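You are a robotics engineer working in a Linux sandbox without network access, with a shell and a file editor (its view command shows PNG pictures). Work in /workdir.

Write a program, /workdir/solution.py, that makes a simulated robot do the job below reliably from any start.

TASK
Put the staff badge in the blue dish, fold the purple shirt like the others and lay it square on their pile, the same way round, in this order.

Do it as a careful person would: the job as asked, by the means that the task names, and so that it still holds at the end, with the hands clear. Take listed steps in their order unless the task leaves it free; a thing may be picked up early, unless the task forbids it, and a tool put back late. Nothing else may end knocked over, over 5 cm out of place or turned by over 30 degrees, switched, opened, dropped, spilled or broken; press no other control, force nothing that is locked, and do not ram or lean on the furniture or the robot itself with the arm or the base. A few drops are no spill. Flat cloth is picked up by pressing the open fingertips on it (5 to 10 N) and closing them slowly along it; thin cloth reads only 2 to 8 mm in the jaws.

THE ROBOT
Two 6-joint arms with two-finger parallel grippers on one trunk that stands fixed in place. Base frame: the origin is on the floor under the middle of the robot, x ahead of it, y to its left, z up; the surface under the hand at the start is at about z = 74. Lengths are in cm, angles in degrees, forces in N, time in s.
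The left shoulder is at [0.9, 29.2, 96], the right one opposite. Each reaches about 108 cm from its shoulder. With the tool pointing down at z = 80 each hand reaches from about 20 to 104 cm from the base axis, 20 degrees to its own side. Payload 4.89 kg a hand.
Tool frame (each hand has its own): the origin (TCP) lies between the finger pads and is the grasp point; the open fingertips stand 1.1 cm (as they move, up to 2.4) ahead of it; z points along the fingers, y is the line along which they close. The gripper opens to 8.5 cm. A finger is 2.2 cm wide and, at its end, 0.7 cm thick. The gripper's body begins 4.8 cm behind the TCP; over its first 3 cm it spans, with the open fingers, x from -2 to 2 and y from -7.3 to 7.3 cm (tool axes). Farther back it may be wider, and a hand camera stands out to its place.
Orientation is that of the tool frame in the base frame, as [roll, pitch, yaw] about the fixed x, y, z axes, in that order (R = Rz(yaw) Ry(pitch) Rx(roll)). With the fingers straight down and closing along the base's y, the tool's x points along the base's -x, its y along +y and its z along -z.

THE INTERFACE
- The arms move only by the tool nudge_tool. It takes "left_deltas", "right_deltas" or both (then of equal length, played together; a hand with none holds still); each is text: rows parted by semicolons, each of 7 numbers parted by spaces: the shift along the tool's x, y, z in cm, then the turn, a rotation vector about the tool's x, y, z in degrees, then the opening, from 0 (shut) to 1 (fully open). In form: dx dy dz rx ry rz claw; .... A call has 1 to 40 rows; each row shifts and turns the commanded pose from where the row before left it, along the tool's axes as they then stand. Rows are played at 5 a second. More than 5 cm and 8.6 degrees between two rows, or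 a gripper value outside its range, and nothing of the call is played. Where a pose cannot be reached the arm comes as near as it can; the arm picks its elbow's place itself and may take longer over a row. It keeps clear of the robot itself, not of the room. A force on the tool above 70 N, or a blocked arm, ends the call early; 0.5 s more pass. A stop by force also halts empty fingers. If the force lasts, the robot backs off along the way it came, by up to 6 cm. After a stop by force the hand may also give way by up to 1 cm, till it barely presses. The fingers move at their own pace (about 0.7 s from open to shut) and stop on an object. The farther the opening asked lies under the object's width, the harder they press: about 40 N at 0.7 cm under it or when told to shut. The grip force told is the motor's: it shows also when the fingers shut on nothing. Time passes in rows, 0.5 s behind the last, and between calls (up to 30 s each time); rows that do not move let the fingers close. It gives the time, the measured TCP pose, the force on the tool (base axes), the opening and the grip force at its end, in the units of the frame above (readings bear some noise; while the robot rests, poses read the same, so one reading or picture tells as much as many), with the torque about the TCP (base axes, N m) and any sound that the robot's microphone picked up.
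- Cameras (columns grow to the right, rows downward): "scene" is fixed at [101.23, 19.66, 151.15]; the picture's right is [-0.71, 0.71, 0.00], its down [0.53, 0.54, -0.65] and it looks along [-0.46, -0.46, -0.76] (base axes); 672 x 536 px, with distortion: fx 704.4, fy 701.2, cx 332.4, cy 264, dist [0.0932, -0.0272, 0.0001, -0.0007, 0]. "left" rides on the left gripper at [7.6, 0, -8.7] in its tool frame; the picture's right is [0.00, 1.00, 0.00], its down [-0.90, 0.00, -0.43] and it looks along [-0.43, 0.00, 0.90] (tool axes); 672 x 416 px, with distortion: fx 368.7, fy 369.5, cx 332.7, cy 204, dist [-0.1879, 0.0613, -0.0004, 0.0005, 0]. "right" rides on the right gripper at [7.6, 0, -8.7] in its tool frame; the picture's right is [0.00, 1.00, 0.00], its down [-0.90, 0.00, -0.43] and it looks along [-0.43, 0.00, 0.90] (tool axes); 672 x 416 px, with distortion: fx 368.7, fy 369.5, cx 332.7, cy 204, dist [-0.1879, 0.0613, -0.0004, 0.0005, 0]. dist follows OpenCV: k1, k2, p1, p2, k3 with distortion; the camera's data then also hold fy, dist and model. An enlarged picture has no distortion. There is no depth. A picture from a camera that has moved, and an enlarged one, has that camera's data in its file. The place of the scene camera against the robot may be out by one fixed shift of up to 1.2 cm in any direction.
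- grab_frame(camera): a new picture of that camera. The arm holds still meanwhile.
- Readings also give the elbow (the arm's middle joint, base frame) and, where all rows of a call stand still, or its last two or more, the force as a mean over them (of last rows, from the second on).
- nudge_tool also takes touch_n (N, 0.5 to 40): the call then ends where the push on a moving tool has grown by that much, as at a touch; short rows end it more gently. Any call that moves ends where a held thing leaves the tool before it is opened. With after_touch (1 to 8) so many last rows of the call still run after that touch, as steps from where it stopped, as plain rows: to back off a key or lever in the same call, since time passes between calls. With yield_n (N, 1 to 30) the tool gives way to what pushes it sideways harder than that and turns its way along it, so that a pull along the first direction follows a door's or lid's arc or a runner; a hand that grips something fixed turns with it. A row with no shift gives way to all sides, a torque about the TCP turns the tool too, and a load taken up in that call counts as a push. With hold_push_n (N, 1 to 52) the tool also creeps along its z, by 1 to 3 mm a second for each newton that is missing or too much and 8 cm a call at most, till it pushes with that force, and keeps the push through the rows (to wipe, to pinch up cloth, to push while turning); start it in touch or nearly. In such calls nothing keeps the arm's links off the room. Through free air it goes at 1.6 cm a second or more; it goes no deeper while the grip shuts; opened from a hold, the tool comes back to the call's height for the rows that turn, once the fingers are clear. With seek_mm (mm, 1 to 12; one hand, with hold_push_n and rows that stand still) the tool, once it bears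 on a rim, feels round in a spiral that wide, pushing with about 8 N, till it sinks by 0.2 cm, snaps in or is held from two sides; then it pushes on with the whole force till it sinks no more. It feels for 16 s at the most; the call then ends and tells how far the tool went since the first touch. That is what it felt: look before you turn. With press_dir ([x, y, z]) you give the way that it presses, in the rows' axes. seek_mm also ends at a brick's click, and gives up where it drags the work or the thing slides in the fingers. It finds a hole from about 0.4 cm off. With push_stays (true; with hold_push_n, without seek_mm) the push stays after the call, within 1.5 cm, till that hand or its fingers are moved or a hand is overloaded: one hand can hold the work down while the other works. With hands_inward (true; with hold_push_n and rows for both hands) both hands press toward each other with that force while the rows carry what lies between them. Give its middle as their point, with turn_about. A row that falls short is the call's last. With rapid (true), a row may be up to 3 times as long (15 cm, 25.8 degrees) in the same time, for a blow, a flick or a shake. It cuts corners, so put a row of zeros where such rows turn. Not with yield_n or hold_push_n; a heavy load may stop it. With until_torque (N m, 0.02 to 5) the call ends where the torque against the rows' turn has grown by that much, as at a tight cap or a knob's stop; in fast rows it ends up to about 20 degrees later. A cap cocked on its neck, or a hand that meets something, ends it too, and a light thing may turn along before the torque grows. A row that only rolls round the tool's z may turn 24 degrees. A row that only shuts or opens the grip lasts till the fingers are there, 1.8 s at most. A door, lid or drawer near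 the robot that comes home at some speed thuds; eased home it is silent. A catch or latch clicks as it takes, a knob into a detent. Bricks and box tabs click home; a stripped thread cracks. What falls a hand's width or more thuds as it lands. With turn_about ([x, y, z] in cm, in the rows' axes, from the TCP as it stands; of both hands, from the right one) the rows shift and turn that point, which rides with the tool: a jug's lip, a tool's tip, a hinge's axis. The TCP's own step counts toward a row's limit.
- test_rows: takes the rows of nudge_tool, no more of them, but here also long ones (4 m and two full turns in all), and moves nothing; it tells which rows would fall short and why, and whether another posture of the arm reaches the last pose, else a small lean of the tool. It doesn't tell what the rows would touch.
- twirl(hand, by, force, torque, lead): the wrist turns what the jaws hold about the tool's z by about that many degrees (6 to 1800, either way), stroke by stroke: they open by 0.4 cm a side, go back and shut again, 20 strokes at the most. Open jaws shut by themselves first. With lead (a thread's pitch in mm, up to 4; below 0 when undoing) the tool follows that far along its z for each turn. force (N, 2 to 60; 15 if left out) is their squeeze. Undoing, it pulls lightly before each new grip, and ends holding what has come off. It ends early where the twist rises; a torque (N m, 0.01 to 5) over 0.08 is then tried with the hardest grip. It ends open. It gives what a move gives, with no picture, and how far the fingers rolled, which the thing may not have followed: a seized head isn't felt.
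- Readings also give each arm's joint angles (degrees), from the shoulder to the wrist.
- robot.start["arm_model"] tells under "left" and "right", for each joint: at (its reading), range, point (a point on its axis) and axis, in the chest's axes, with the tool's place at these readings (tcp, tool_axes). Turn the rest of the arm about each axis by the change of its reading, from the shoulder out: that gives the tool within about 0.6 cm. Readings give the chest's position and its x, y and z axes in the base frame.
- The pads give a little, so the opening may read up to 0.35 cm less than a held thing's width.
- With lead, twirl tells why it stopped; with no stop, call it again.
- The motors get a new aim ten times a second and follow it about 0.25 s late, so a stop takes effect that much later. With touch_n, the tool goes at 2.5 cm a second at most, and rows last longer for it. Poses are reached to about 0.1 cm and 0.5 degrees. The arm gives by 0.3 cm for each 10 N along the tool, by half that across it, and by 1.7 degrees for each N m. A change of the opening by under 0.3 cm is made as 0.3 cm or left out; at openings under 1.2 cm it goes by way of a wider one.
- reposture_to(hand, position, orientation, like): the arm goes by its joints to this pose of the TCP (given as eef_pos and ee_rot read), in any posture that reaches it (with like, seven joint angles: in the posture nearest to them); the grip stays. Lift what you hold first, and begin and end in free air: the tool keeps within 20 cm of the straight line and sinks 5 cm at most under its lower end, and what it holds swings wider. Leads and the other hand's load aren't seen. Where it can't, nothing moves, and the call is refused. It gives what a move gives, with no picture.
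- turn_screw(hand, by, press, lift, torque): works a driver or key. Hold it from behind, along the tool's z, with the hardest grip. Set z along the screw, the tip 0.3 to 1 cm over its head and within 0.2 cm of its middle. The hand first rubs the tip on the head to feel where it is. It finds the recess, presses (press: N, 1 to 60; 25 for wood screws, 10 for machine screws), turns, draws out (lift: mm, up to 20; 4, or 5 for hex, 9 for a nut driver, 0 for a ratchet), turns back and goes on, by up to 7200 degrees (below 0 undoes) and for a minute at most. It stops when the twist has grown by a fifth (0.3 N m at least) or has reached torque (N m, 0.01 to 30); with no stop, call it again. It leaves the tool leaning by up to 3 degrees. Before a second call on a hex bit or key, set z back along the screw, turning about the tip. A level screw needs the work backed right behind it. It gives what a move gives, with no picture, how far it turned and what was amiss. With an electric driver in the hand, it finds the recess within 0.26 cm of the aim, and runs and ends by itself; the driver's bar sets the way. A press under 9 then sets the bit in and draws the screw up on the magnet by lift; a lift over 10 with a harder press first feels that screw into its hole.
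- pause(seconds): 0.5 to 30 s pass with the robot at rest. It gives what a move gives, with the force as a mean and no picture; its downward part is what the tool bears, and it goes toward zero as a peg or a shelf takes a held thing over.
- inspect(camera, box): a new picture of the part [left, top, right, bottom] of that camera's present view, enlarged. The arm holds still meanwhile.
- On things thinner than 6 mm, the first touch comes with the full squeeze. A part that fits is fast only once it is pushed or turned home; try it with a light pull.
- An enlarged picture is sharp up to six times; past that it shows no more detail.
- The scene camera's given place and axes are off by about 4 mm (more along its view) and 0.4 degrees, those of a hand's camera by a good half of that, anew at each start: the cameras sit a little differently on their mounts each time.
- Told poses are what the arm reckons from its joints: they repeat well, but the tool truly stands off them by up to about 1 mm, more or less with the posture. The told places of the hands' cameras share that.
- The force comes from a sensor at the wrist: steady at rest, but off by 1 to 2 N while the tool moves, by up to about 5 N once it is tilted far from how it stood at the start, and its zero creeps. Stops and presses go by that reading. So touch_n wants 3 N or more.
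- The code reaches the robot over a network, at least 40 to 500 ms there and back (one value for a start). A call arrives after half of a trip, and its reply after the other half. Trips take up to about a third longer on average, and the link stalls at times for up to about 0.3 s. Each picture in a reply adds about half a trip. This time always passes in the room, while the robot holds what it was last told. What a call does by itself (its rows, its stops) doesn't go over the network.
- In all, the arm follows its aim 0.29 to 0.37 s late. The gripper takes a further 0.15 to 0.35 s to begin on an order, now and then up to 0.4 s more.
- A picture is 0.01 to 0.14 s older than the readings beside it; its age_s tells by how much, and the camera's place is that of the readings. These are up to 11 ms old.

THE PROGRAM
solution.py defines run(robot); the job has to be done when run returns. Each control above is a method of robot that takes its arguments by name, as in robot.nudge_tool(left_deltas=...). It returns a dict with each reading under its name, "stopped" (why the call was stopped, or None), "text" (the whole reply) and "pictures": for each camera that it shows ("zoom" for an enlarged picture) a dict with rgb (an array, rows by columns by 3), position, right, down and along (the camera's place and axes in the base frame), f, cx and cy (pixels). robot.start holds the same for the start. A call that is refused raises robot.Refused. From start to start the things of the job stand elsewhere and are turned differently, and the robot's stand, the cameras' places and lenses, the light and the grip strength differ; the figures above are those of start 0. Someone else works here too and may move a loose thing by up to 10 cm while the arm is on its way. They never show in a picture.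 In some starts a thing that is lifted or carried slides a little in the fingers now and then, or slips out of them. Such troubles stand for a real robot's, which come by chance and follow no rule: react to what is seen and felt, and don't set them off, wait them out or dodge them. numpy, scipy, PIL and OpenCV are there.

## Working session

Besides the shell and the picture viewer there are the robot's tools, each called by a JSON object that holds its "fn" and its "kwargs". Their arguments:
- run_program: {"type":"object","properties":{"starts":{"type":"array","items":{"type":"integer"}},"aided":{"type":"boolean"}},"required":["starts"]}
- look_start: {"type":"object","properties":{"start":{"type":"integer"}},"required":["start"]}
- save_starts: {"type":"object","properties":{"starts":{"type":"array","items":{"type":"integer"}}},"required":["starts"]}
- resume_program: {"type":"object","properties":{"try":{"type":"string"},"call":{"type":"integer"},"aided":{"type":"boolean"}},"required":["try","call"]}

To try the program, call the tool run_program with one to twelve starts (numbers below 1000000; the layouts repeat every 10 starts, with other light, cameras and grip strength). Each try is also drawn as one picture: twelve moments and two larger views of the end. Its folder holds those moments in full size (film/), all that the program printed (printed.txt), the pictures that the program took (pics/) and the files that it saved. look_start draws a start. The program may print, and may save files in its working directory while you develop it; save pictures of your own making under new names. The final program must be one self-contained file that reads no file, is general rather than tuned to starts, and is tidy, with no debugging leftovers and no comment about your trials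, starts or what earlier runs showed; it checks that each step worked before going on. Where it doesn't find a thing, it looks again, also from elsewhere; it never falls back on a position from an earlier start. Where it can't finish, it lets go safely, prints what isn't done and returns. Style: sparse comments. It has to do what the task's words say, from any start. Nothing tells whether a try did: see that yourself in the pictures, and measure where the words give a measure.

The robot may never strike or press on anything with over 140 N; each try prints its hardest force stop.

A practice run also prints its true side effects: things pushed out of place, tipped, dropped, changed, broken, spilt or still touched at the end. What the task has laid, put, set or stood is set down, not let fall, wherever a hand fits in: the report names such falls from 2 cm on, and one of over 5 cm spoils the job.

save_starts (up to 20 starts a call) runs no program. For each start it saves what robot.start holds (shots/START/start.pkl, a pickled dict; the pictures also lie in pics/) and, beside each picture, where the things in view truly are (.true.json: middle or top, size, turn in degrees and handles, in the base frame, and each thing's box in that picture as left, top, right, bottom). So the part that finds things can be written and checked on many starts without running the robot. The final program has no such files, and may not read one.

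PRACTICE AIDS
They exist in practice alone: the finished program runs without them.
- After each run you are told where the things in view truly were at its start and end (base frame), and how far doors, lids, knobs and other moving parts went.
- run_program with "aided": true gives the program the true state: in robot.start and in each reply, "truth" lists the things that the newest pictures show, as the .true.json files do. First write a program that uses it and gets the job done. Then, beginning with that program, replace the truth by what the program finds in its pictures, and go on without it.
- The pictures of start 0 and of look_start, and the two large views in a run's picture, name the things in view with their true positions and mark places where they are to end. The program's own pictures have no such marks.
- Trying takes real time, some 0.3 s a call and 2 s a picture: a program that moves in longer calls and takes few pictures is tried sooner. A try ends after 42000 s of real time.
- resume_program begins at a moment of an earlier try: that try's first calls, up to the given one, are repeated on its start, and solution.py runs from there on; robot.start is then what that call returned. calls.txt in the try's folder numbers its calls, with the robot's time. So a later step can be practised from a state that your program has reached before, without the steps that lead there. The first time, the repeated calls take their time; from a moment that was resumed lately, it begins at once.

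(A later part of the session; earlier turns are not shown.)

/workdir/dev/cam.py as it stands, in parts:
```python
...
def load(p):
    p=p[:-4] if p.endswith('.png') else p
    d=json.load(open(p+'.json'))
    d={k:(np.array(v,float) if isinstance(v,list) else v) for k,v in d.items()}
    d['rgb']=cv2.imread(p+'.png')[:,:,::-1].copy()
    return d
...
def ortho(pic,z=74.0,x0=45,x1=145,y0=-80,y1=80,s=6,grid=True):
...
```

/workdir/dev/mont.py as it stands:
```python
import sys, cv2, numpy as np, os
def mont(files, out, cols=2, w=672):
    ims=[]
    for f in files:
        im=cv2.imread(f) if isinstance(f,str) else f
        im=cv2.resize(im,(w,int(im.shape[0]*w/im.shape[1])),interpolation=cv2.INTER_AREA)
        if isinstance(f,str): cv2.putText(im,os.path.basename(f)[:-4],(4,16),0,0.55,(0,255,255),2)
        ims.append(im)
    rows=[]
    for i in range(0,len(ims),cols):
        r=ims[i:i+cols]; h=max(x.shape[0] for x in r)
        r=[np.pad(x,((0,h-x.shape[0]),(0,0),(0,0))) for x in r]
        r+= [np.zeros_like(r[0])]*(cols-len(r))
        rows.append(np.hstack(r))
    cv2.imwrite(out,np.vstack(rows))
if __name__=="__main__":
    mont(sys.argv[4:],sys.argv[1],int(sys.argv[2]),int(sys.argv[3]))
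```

```bash
cd /workdir && cat dev/e3.py | sed -n 1,70p; for s in 0 1 5 10; do echo == $s; grep -E "truth|variant" runs/005_start$s/printed.txt | sed -E "s/.*'own_corners'/oc/" | cut -c1-200; ls runs/005_start$s/pics/*.png | xargs -n1 basename | tr '\n' ' '; echo; done; cat dev/up.py
```

```text
SIDE = {"left": 1, "right": -1}
OTHER = {"left": "right", "right": "left"}

def ext(w):
    return 2.4 - 5.7 * (1 - math.sqrt(1 - (max(0, w / 2 - 0.62) / 5.7) ** 2))

def hang_pose(h, dh=0):
    s = SIDE[h]
    return vec(64, s * 10 + 3, 170), facing(-s * (20 + dh), 90)

def view_pose(h, z=124):
    s = SIDE[h]
    tg = vec(66, -s * 10 + 3, z); eye = vec(35, s * 23 + 3, z)
    return aim(eye, tg, np.cross(unit(tg - eye), (0, 0, 1)) * s)

def pinch(g, h, xy, mode, yaw=0):
    g.go({h: (vec(*xy, 88), down(yaw), 4.5 / 8.5), "left": view_pose("left")}); rep(g, "above")
    g.look(h)
    g.go({h: (vec(*xy, 77.5),)}, step=4); rep(g, "near")
    if mode == 0:
        g.go({h: (vec(*xy, 75),)}, step=0.5, touch_n=4); rep(g, "touch")
        g.go({h: (g.pos[h] + vec(0.1, 0, 0), None, 0.0), "n": 6}, hold_push_n=7); rep(g, "shut")
    elif mode == 1:
        g.go({h: (vec(*xy, 74 + ext(4.5) - 0.05),), "n": 2}, {"n": 1}); rep(g, "touch")
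        g.go({h: (g.pos[h] + vec(0, 0, 0.2), None, 0.0), "n": 5}, {"n": 2}); rep(g, "shut")
    g.look(h)

def views(g, h):
    v = OTHER[h]
    t = tru(g, g.robot.grab_frame(camera=v))
    g.go({h: hang_pose(h, 32)}); rep(g, "turn")
    t = tru(g, g.robot.grab_frame(camera=v))
    g.go({h: hang_pose(h, -20)}); rep(g, "turn")
    t = tru(g, g.robot.grab_frame(camera=v))
    return t

def air(g, h, p):
    r = facing(-SIDE[h] * 35, 60)
    p = vec(*p) + vec(0, 0, 2.5)
    g.go({h: (p - r[:, 2] * 10, r, 1.0)}); rep(g, "pre")
    tru(g, g.robot.grab_frame(camera=h))
    g.go({h: (p + r[:, 2] * 0.7,)}, step=4); rep(g, "in")
    tru(g, g.robot.grab_frame(camera=h))
    g.go({h: (g.pos[h] + vec(0, 0, 0.1), None, 0.0)}, {"n": 4}); rep(g, "shut")
    g.look(h)

def swap(g, h):
    v = OTHER[h]
    s = SIDE[h]
    g.go({h: (vec(50, s * 22, 135), facing(-s * 25, 75)), v: (vec(50, -s * 22, 135), facing(s * 25, 75))},
         {h: hang_pose(h), v: (vec(52, -s * 12, 108), facing(s * 25, 45))}); rep(g, "swap")
    g.go({v: (g.pos[v] + vec(-1, 0, 1), None, 1.0)}, {"n": 2}, {v: view_pose(v)}); rep(g, "let go")

def run(robot):
    g = Rig(robot)
    k = {101: 0, 113: 1, 115: 2, 106: 3}[int(robot.start["pictures"]["scene"]["position"][0])]
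    if k == 2:
        pinch(g, "right", (92, -11), 1)
    elif k == 3:
        pinch(g, "right", (75, -22.5), 0, 90)
    else:
        pinch(g, "right", (77, -9.5), k)
    g.go({"right": (g.pos["right"] + vec(-5, 0, 35), facing(20, 30))}, {"right": hang_pose("right")}); rep(g, "hang")
    t = views(g, "right")
    if k == 3 or g.width("right") < 0.05:
        return
    c = np.array(t["own_corners"])
    if k == 1:
        air(g, "left", c[2:][np.argmin(c[2:, 2])])
        g.go({"left": (vec(75, 35, 138), facing(-10, 50)), "right": (vec(75, -35, 138), facing(-10, 50))}); rep(g, "spread")
== 0
oc: [[58.0, -8.3, 98.5], [73.7, -5.4, 119.8], [66.4, -5.8, 167.8], [74.3, -3.9, 106.2]], 'lies_open': 0.07, 'neck': [60.2, 0.0, 139.2]}
oc: [[63.8, -12.4, 98.3], [71.8, 0.1, 119.8], [65.4, -5.0, 168.1], [71.6, 1.7, 106.1]], 'lies_open': 0.07, 'neck': [57.8, -5.2, 138.8]}
oc: [[58.7, -8.8, 98.2], [74.0, -10.2, 119.7], [66.6, -6.8, 168.0], [75.2, -9.5, 105.9]], 'lies_open': 0.07, 'neck': [62.5, -0.5, 138.4]}
oc: [[59.6, -9.7, 98.2], [74.6, -8.7, 119.8], [66.5, -6.8, 168.0], [75.8, -7.6, 105.9]], 'lies_open': 0.07, 'neck': [61.7, -0.7, 138.6]}
oc: [[59.9, -10.2, 98.2], [74.7, -8.8, 119.8], [66.5, -6.8, 168.0], [75.8, -7.8, 106.0]], 'lies_open': 0.07, 'neck': [61.9, -0.7, 138.6]}
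oc: [[66.9, 11.8, 168.6], [67.1, 17.4, 134.7], [66.7, 5.6, 100.0], [65.4, 17.0, 120.5]], 'lies_open': 0.06, 'neck': [65.2, 11.6, 106.7]}
oc: [[65.8, 10.7, 168.6], [68.2, 15.8, 134.6], [60.8, 5.6, 100.0], [66.4, 16.3, 120.5]], 'lies_open': 0.06, 'neck': [63.0, 11.5, 106.7]}
oc: [[67.1, 13.0, 168.6], [64.1, 18.2, 134.4], [69.7, 7.6, 99.6], [62.4, 17.1, 120.2]], 'lies_open': 0.06, 'neck': [64.9, 12.0, 106.3]}
000_left.png 000_right.png 000_scene.png 002_right.png 008_right.png 011_left.png 013_left.png 015_left.png 018_left.png 020_left.png 022_left.png 026_right.png 029_right.png 031_right.png 
== 1
oc: [[62.7, -13.4, 99.2], [69.9, -1.9, 120.5], [66.8, -6.4, 167.9], [73.8, -2.7, 107.2]], 'lies_open': 0.07, 'neck': [61.2, 1.3, 140.4]}
oc: [[66.7, -12.6, 99.3], [65.9, 0.5, 120.8], [65.3, -5.1, 168.3], [69.6, 2.8, 107.5]], 'lies_open': 0.07, 'neck': [56.6, -3.8, 140.7]}
oc: [[60.7, -13.2, 99.5], [71.7, -5.6, 120.5], [66.6, -6.8, 168.1], [75.4, -8.2, 107.3]], 'lies_open': 0.08, 'neck': [64.1, 1.5, 140.2]}
oc: [[62.5, -14.1, 99.3], [71.9, -4.4, 120.6], [66.6, -6.8, 168.2], [75.9, -6.3, 107.4]], 'lies_open': 0.07, 'neck': [62.9, 0.9, 140.3]}
oc: [[67.2, -14.8, 98.8], [74.1, -6.0, 120.8], [66.6, -6.9, 168.2], [78.2, -7.2, 107.7]], 'lies_open': 0.07, 'neck': [63.5, 0.0, 140.0]}
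oc: [[77.1, 20.0, 88.7], [73.1, -23.4, 90.2], [76.0, -34.8, 135.0], [76.6, 34.6, 136.4]], 'lies_open': 0.13, 'neck': [74.0, 0.5, 131.8]}
oc: [[77.2, 20.9, 90.0], [75.7, -23.5, 90.8], [75.9, -35.2, 134.9], [76.6, 36.3, 136.4]], 'lies_open': 0.12, 'neck': [74.2, 1.2, 132.8]}
000_left.png 000_right.png 000_scene.png 002_right.png 008_right.png 011_left.png 013_left.png 015_left.png 018_left.png 020_left.png 022_left.png 025_scene.png 026_left.png 027_right.png 029_scene.png 030_left.png 031_right.png 
== 5
000_left.png 000_right.png 000_scene.png 002_right.png 
== 10
oc: [[68.4, -3.4, 162.7], [78.0, -2.1, 134.2], [76.1, -9.4, 98.7], [64.3, -0.2, 114.8]], 'lies_open': 0.1, 'neck': [58.8, -5.7, 104.5]}
oc: [[65.2, -2.1, 162.7], [72.1, 5.0, 134.4], [75.8, -2.5, 99.0], [59.9, -2.0, 114.9]], 'lies_open': 0.1, 'neck': [59.2, -9.6, 104.6]}
oc: [[68.2, -4.7, 162.6], [78.0, -3.4, 134.3], [77.2, -12.9, 99.1], [64.3, -2.7, 114.6]], 'lies_open': 0.11, 'neck': [59.6, -8.5, 104.4]}
000_left.png 000_right.png 000_scene.png 003_right.png 008_right.png 011_left.png 013_left.png 015_left.png 
import sys,glob,cv2,numpy as np
from cam import load
from mont import mont
def upright(p):
    d=load(p); im=d['rgb'][:,:,::-1].copy()
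    zr,zd=d['right'][2],d['down'][2]
    if abs(d['along'][2])>0.8 or 'scene' in p: k=0
    elif abs(zr)>abs(zd): k=1 if zr>0 else 3
    else: k=2 if zd>0 else 0
    im=np.ascontiguousarray(np.rot90(im,k))
    cv2.putText(im,p.split('/')[-3][4:]+'/'+p.split('/')[-1][:-4],(4,16),0,0.55,(0,255,255),2)
    return im
if __name__=="__main__":
    mont([upright(p) for p in sys.argv[4:]],sys.argv[1],int(sys.argv[2]),int(sys.argv[3]))
```

```bash
cd /workdir/dev && python3 up.py ../tmp/a.png 5 380 ../runs/005_start0/pics/{011_left,013_left,026_right,029_right,031_right}.png ../runs/005_start10/pics/{011,013,015}_left.png ../runs/007_start{15/pics/020,30/pics/020}_left.png
```

```text
(no output)
```

View /workdir/tmp/a.png

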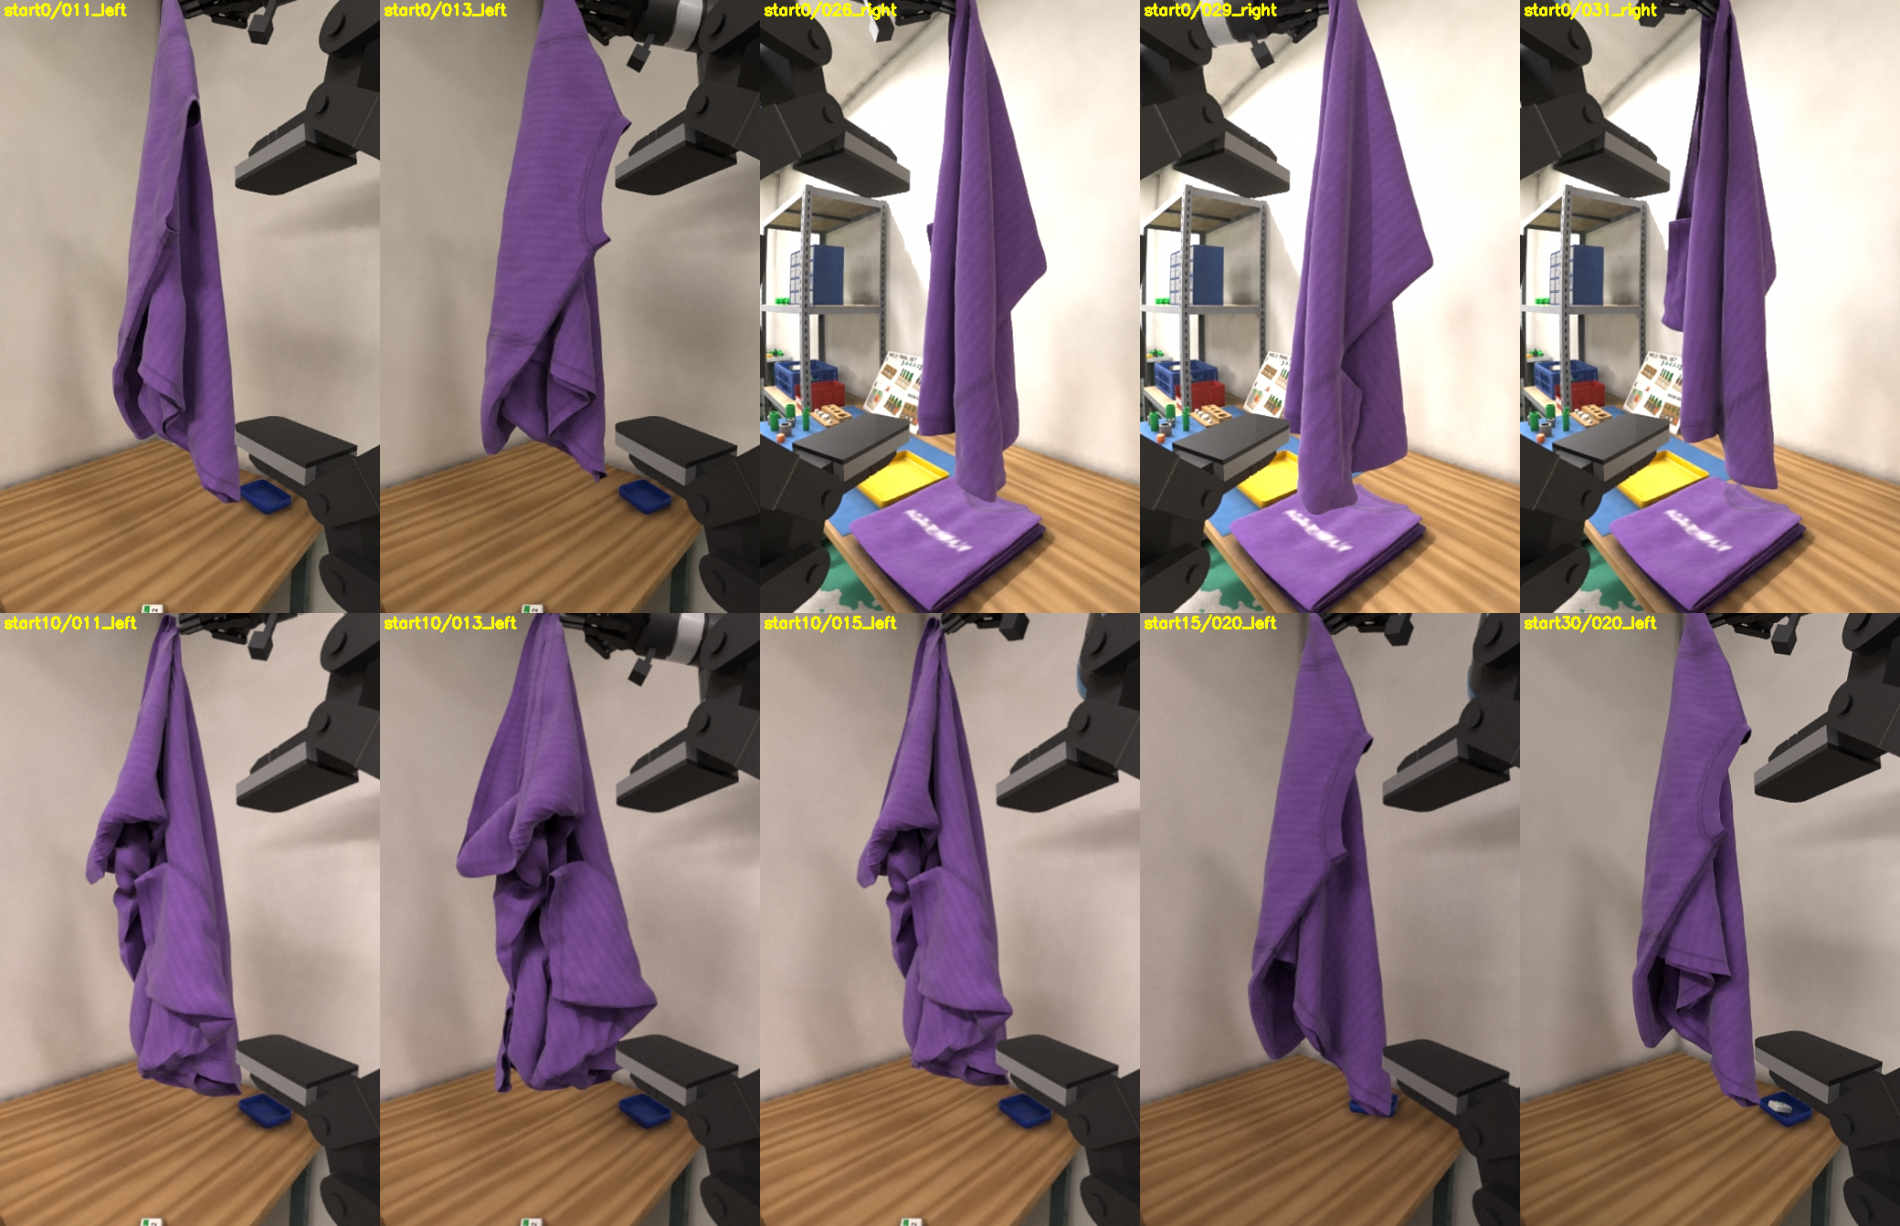

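```bash
cd /workdir && python3 - <<'E'
import sys,json,glob; sys.path.insert(0,'dev')
from cam import *
for n in range(10):
    th={}
    for m in (n,n+10,n+20,n+30):
        for c in ('scene','left','right'):
            for t in json.load(open(f'shots/{m}/pics/000_{c}.true.json'))['things']:
                k=t['name']+(str(round(t['centre'][2])) if 'folded' in t['name'] else '')
                th[k]=t
    print(n,{k[:16]+k[-2:]:(t.get('centre'),t.get('yaw')) for k,t in th.items() if k!='dish'})
print(th)
ims=[ortho(load('runs/007_start'+n),74,52,68,-30,10,24) for n in ('30/pics/002_right','15/pics/002_right','1/pics/002_right','30/pics/037_right')]
cv2.imwrite('tmp/o.png',np.vstack([np.hstack(ims[:2]),np.hstack(ims[2:])])[:,:,::-1])
E
python3 dev/mont.py tmp/a.png 3 660 runs/007_start0/pics/03{0,1}_zoom.png runs/007_start0/pics/029_left.png runs/007_start{11,20,35}/pics/002_right.png
```

```text
0 {'staff badgege': ([69.8, -3.2, 74.8], -46.0), 'purple work shirrt': ([84.8, -19.8, 77.7], None), 'blue dishsh': ([75.6, -47.1, 75.2], -110.0), 'folded purple sh77': ([79.7, 28.9, 76.9], -89.0), 'folded purple sh75': ([81.5, 28.2, 74.9], -91.0)}
1 {'staff badgege': ([70.0, 4.0, 74.8], -5.0), 'purple work shirrt': ([84.8, -19.8, 77.7], None), 'blue dishsh': ([75.1, -51.5, 75.2], -85.0), 'folded purple sh77': ([79.7, 28.9, 76.9], -89.0), 'folded purple sh75': ([81.5, 28.2, 74.9], -91.0)}
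2 {'staff badgege': ([76.8, -7.5, 74.8], -28.0), 'purple work shirrt': ([89.8, -24.8, 77.7], None), 'blue dishsh': ([82.4, -46.5, 75.2], -69.0), 'folded purple sh77': ([84.7, 23.9, 76.9], -89.0), 'folded purple sh75': ([86.5, 23.2, 74.9], -91.0)}
3 {'staff badgege': ([76.8, -11.8, 74.8], -6.0), 'purple work shirrt': ([89.8, -34.8, 77.7], None), 'folded purple sh77': ([84.7, 13.9, 76.9], -89.0), 'folded purple sh75': ([86.5, 13.2, 74.9], -91.0)}
4 {'staff badgege': ([66.2, -13.0, 74.8], -9.0), 'purple work shirrt': ([84.8, -29.8, 77.7], None), 'folded purple sh77': ([79.7, 18.9, 76.9], -89.0), 'folded purple sh75': ([81.5, 18.2, 74.9], -91.0)}
5 {'staff badgege': ([69.8, -4.0, 74.8], -6.0), 'purple work shirrt': ([84.8, -19.8, 77.7], None), 'folded purple sh77': ([79.7, 28.9, 76.9], -89.0), 'folded purple sh75': ([81.5, 28.2, 74.9], -91.0), 'blue dishsh': ([84.7, -45.4, 75.2], -66.0)}
6 {'staff badgege': ([75.8, -9.6, 74.8], -33.0), 'purple work shirrt': ([84.8, -29.8, 77.7], None), 'folded purple sh77': ([79.7, 18.9, 76.9], -89.0), 'folded purple sh75': ([81.5, 18.2, 74.9], -91.0), 'blue dishsh': ([77.6, -58.3, 75.2], -86.0)}
7 {'staff badgege': ([72.7, -4.9, 74.8], -2.0), 'purple work shirrt': ([89.8, -24.8, 77.7], None), 'folded purple sh77': ([84.7, 23.9, 76.9], -89.0)}
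8 {'staff badgege': ([68.3, -11.7, 74.8], -20.0), 'purple work shirrt': ([84.8, -29.8, 77.7], None), 'folded purple sh77': ([79.7, 18.9, 76.9], -89.0), 'folded purple sh75': ([81.5, 18.2, 74.9], -91.0), 'blue dishsh': ([80.0, -58.9, 75.2], -119.0)}
9 {'staff badgege': ([71.5, -3.0, 74.8], 7.0), 'purple work shirrt': ([84.8, -29.8, 77.7], None), 'folded purple sh77': ([79.7, 18.9, 76.9], -89.0), 'folded purple sh75': ([81.5, 18.2, 74.9], -91.0), 'blue dishsh': ([85.1, -52.9, 75.2], -81.0)}
{'staff badge': {'name': 'staff badge', 'centre': [71.5, -3.0, 74.8], 'size': [5.6, 3.4, 1.6], 'yaw': 7.0, 'tilt': 0, 'foot_top_z': [74.0, 75.6], 'box': [586, 196, 618, 235]}, 'dish': {'name': 'dish', 'top': [85.1, -52.9, 74.4], 'size': [8.4, 11.4], 'yaw': -81.0}, 'purple work shirt': {'name': 'purple work shirt', 'centre': [84.8, -29.8, 77.7], 'corners': [[77.2, -16.4, 74.2], [74.3, -41.2, 75.1], [93.4, -34.3, 79.8], [96.6, -20.0, 74.1]], 'top_z': 84.8, 'own_corners': [[75.0, -33.8, 74.2], [84.3, -26.5, 74.3], [75.7, -18.5, 74.1], [80.0, -35.5, 74.1]], 'lies_open': 0.14, 'neck': [95.5, -19.6, 74.2], 'box': [333, 222, 513, 380]}, 'folded purple shirt77': {'name': 'folded purple shirt', 'centre': [79.7, 18.9, 76.9], 'size': [28.6, 37.2, 2.0], 'yaw': -89.0, 'tilt': 0, 'foot_top_z': [76.0, 77.9], 'box': [606, 164, 681, 348]}, 'folded purple shirt75': {'name': 'folded purple shirt', 'centre': [81.5, 18.2, 74.9], 'size': [28.6, 37.2, 2.0], 'yaw': -91.0, 'tilt': 0, 'foot_top_z': [73.6, 76.2], 'box': [594, 157, 681, 336]}, 'blue dish': {'name': 'blue dish', 'centre': [85.1, -52.9, 75.2], 'size': [9.0, 12.0, 2.5], 'yaw': -81.0, 'tilt': 0, 'foot_top_z': [74.0, 76.5], 'box': [239, 278, 317, 355]}}
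```

View /workdir/tmp/o.png

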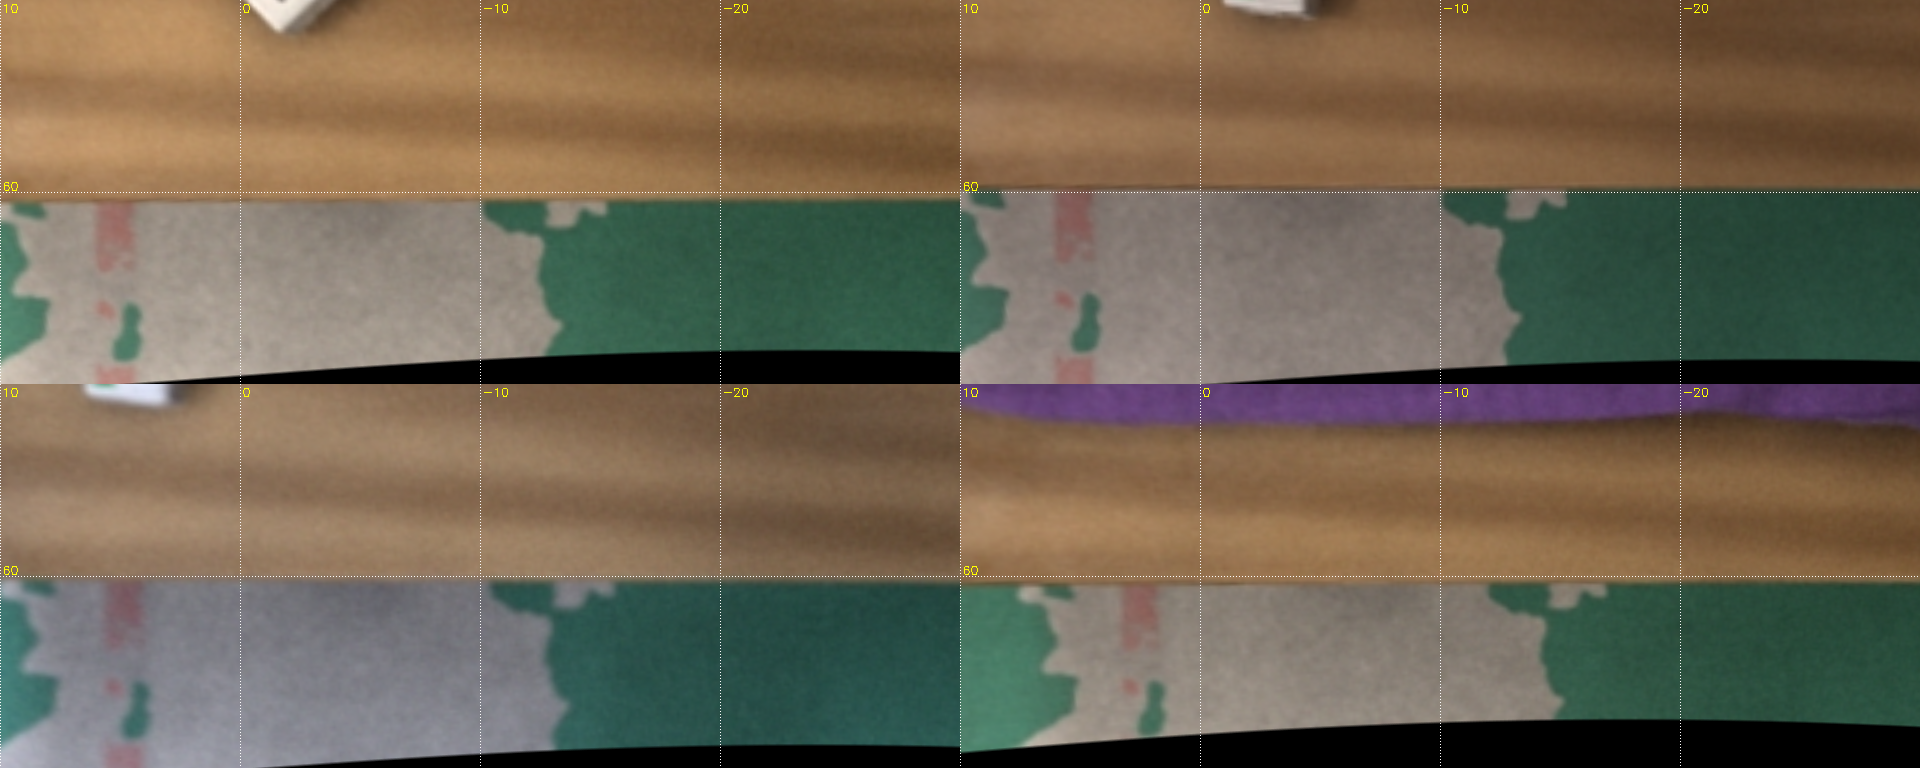

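View /workdir/tmp/a.png

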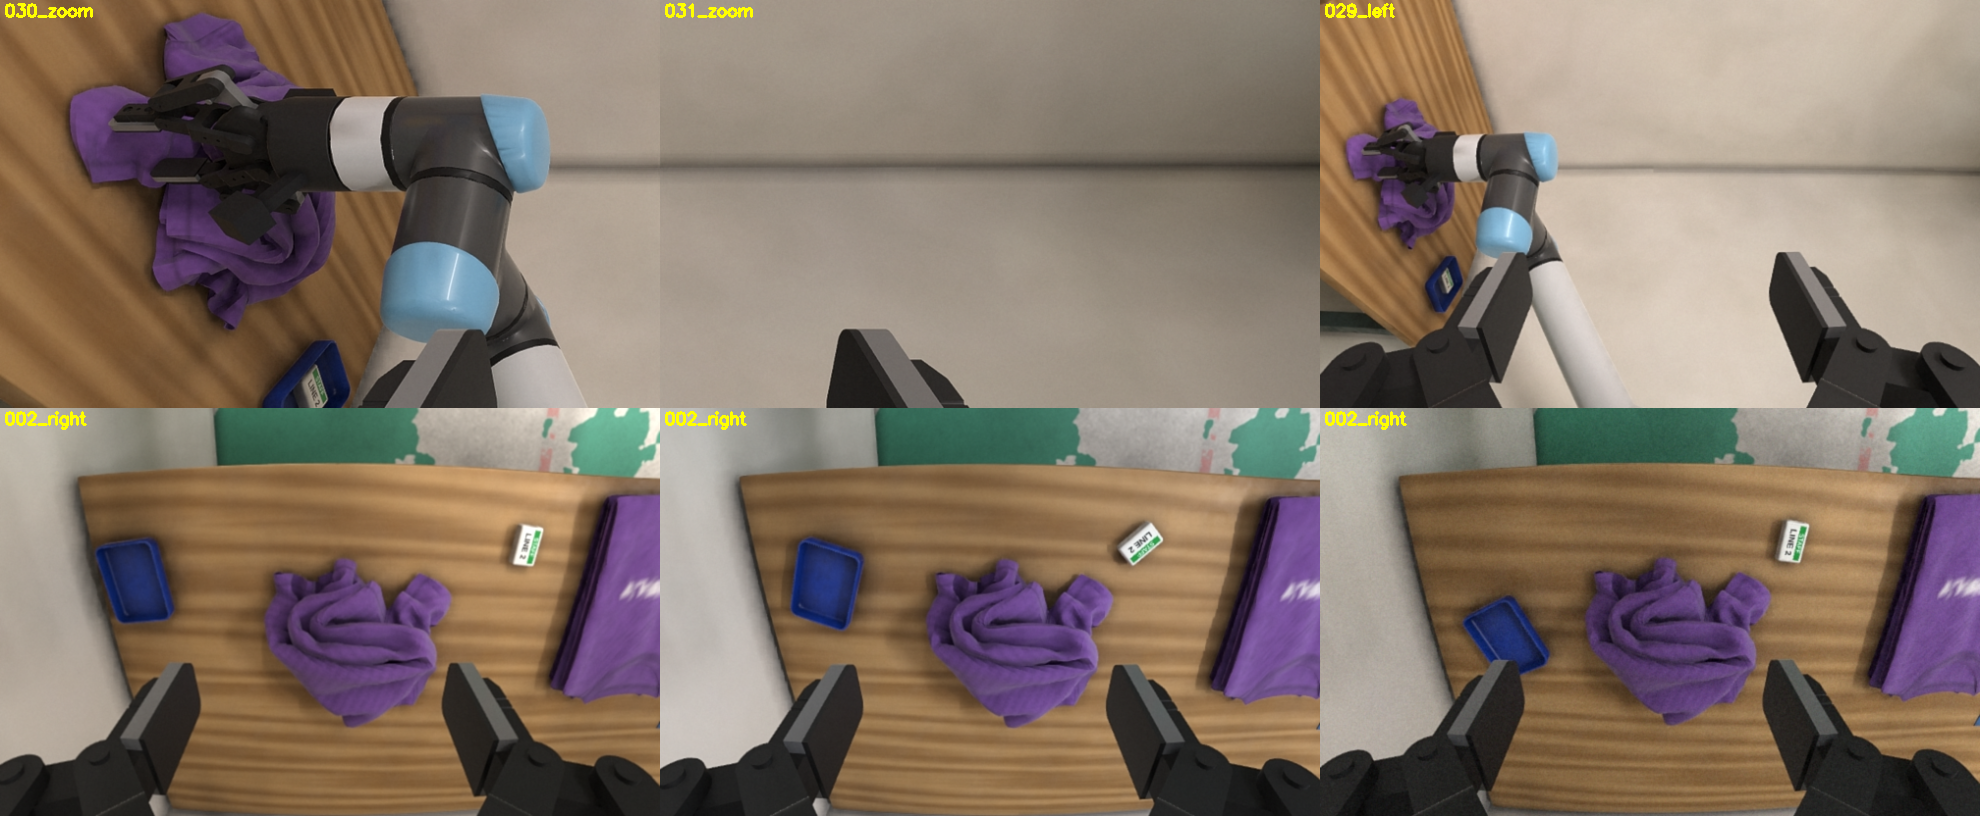

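```bash
cd /workdir && python3 - <<'E'
import sys,glob; sys.path.insert(0,'dev')
from cam import *
fs=sorted(glob.glob('shots/*/pics/000_*.png'))+sorted(glob.glob('runs/007*/pics/*.png'))
H=np.zeros((300,300))
for f in fs:
    im=cv2.GaussianBlur(cv2.imread(f)[:,:,::-1].astype(np.float32),(0,0),0.8)[::3,::3]+6
    a=np.log(im[...,0]/im[...,1]); b=np.log(im[...,2]/im[...,1])
    H+=np.histogram2d(b.ravel(),a.ravel(),300,[[-1.5,1.5],[-1.5,1.5]])[0]
im=cv2.applyColorMap(np.clip(np.log1p(H)*24,0,255).astype(np.uint8)[::-1],cv2.COLORMAP_INFERNO)
im=cv2.resize(im,(750,750),interpolation=cv2.INTER_NEAREST)
for v in np.arange(-1.25,1.5,.25):
    p=int((v+1.5)*250); im[::4,p]=255; im[749-p,::4]=255; cv2.putText(im,'%.2f'%v,(p-15,745),0,.4,(255,255,255)); cv2.putText(im,'%.2f'%v,(0,749-p),0,.4,(255,255,255))
cv2.imwrite('tmp/a.png',im); print(len(fs))
E
```

```text
337
```

View /workdir/tmp/a.png

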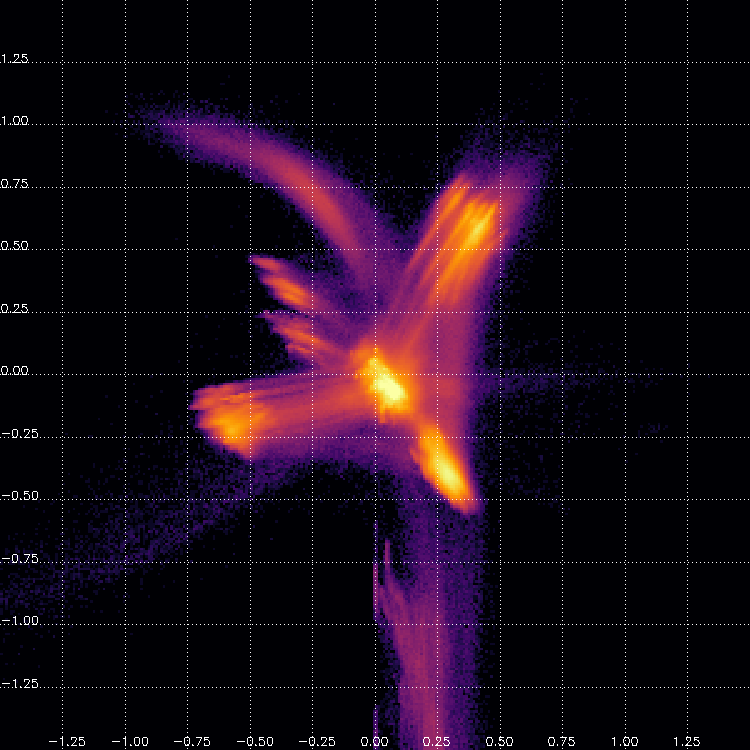

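```bash
cd /workdir; ls; ls dev; cat dev/base.py
```

```text
dev
pics
runs
shots
solution.py
start0
tmp
base.py
cam.py
chk.py
chk4.py
dbg.py
e1.py
e2.py
e3.py
e4.py
fake.py
kin.py
mk.py
mont.py
up.py
import math
import time

import cv2
import numpy as np
from scipy import ndimage
from scipy.spatial.transform import Rotation, Slerp

HANDS = ("left", "right")
DOWN = np.diag([-1.0, 1.0, -1.0])


def vec(*a):
    return np.array(a, float)


def unit(v):
    v = np.asarray(v, float)
    return v / (np.linalg.norm(v) + 1e-12)


def turn(axis, deg):
    return Rotation.from_rotvec(unit(axis) * math.radians(deg)).as_matrix()


def down(yaw=0.0, lean=0.0, toward=0.0):
    """Fingers down, turned by yaw about the vertical, their tips leaned toward a heading."""
    t = math.radians(toward)
    return turn((math.sin(t), -math.cos(t), 0), lean) @ turn((0, 0, 1), yaw) @ DOWN


class Rig:
    def __init__(self, robot):
        self.robot = robot
        self.pos, self.rot, self.claw = {}, {}, {}
        self.take(robot.start)
        for h in HANDS:
            self.claw[h] = 1.0 if self.width(h) > 8 else 0.0 if self.width(h) < 1.5 else self.width(h) / 8.5

    def take(self, reply):
        self.last = reply
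        for h in HANDS:
            self.pos[h] = vec(*reply[h + "_eef_pos"])
            self.rot[h] = Rotation.from_euler("xyz", reply[h + "_ee_rot"], degrees=True).as_matrix()
        return reply

    def width(self, h):
        return self.last[h + "_grip_width"]

    def force(self, h):
        return vec(*self.last[h + "_wrist_force"])

    def rows(self, h, poses):
        p, r, out = self.pos[h], self.rot[h], []
        for q, s, c in poses:
            d = r.T @ (q - p)
            w = Rotation.from_matrix(r.T @ s).as_rotvec(degrees=True)
            out.append(" ".join("%.3f" % v for v in (*d, *w, c)))
            p, r = q, s
        return "; ".join(out)

    def plan(self, legs, step=4.5, spin=8.0):
        state = {h: (self.pos[h], self.rot[h], self.claw[h]) for h in HANDS}
        used = [h for h in HANDS if any(h in leg for leg in legs)]
        out = {h: [] for h in used}
        for leg in legs:
            n, goal = leg.get("n", 1), {}
            for h in used:
                g = tuple(leg.get(h, ())) + (None,) * 3
                goal[h] = tuple(state[h][i] if g[i] is None else g[i] for i in range(3))
                far = np.linalg.norm(goal[h][0] - state[h][0])
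                ang = math.degrees(Rotation.from_matrix(state[h][1].T @ goal[h][1]).magnitude())
                n = max(n, math.ceil(far / leg.get("step", step) - 1e-6), math.ceil(ang / leg.get("spin", spin) - 1e-6))
            for h in used:
                (p, r, c), (q, s, d) = state[h], goal[h]
                w = Rotation.from_matrix(r.T @ s).as_rotvec()
                for i in range(1, n + 1):
                    f = i / n
                    out[h].append((p + f * (np.asarray(q, float) - p), r @ Rotation.from_rotvec(w * f).as_matrix(), c + f * (d - c)))
                state[h] = (np.asarray(q, float), s, d)
        return out

    def play(self, poses, **kw):
        n = len(next(iter(poses.values())))
        for i in range(0, n, 40):
            part = {h: v[i:i + 40] for h, v in poses.items()}
            reply = self.robot.nudge_tool(**{h + "_deltas": self.rows(h, v) for h, v in part.items()}, **kw)
            self.take(reply)
            for h, v in part.items():
                self.claw[h] = v[-1][2]
            if reply["stopped"]:
                break
        return reply

    def go(self, *legs, step=4.5, spin=8.0, **kw):
        return self.play(self.plan(legs, step, spin), **kw)

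    def look(self, cam):
        return self.robot.grab_frame(camera=cam)["pictures"][cam]


CAM_AT = vec(7.6, 0, -8.7)
CAM_ROT = np.array([[0, 1, 0], [-0.903, 0, -0.43], [-0.43, 0, 0.903]]).T


def aim(eye, target, fingers=(0, 0, 1)):
    """Tool pose that puts the hand camera at eye, looking at target, the fingers on the given side of the picture."""
    a = unit(np.subtract(target, eye))
    d = unit(np.subtract(fingers, a * (a @ np.asarray(fingers, float))))
    r = Rotation.from_matrix(np.column_stack([np.cross(d, a), d, a]) @ CAM_ROT.T).as_matrix()
    return np.asarray(eye, float) - r @ CAM_AT, r


def facing(heading, lean, roll=0.0):
    """Tool leaned from straight down toward a heading, its jaws level at roll 0."""
    return down(heading + roll, lean, heading)


SIDE = {"left": 1, "right": -1}
OTHER = {"left": "right", "right": "left"}
UP = vec(0, 0, 1)


def ext(w):
    """How far the fingertips stand ahead of the TCP at an opening."""
    return 2.4 - 5.7 * (1 - math.sqrt(1 - (max(0, w / 2 - 0.62) / 5.7) ** 2))


def posture(h, p, r):
    """Joint angles, spare reach and the arm's joint centres for a tool pose."""
    m = vec(1, -SIDE[h], 1)
    base = vec(6, -42, 96)
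    z, x = r[:, 2] * m, r[:, 0] * m
    w = np.asarray(p, float) * m - 24.2 * z - base
    rad = math.sqrt(max(w[0] ** 2 + w[1] ** 2 - 13.4 ** 2, 1e-6))
    q1 = math.atan2(w[1], w[0]) - math.atan2(13.4, rad)
    e, n = vec(math.cos(q1), math.sin(q1), 0), vec(-math.sin(q1), math.cos(q1), 0)
    u = unit(np.cross(z, n))
    a, b = rad - 10 * u @ e, w[2] - 10 * u[2]
    d = math.hypot(a, b)
    q3 = math.acos(np.clip((d * d - 42.5 ** 2 - 39.2 ** 2) / (2 * 42.5 * 39.2), -1, 1))
    q2 = math.atan2(a, b) - math.atan2(39.2 * math.sin(q3), 42.5 + 39.2 * math.cos(q3))
    q = np.degrees([q1, q2, q3, q2 + q3 - math.atan2(-u[2], u @ e), math.acos(np.clip(z @ n, -1, 1)),
                    math.atan2(np.cross(-u, x) @ z, -u @ x)])
    elbow = base + 42.5 * (math.sin(q2) * e + math.cos(q2) * UP)
    return {"q": q, "spare": 81.7 - d if rad > 6 else -99, "elbow": elbow * m,
            "wrist": (base + a * e + b * UP) * m, "centre": (base + w) * m}
```

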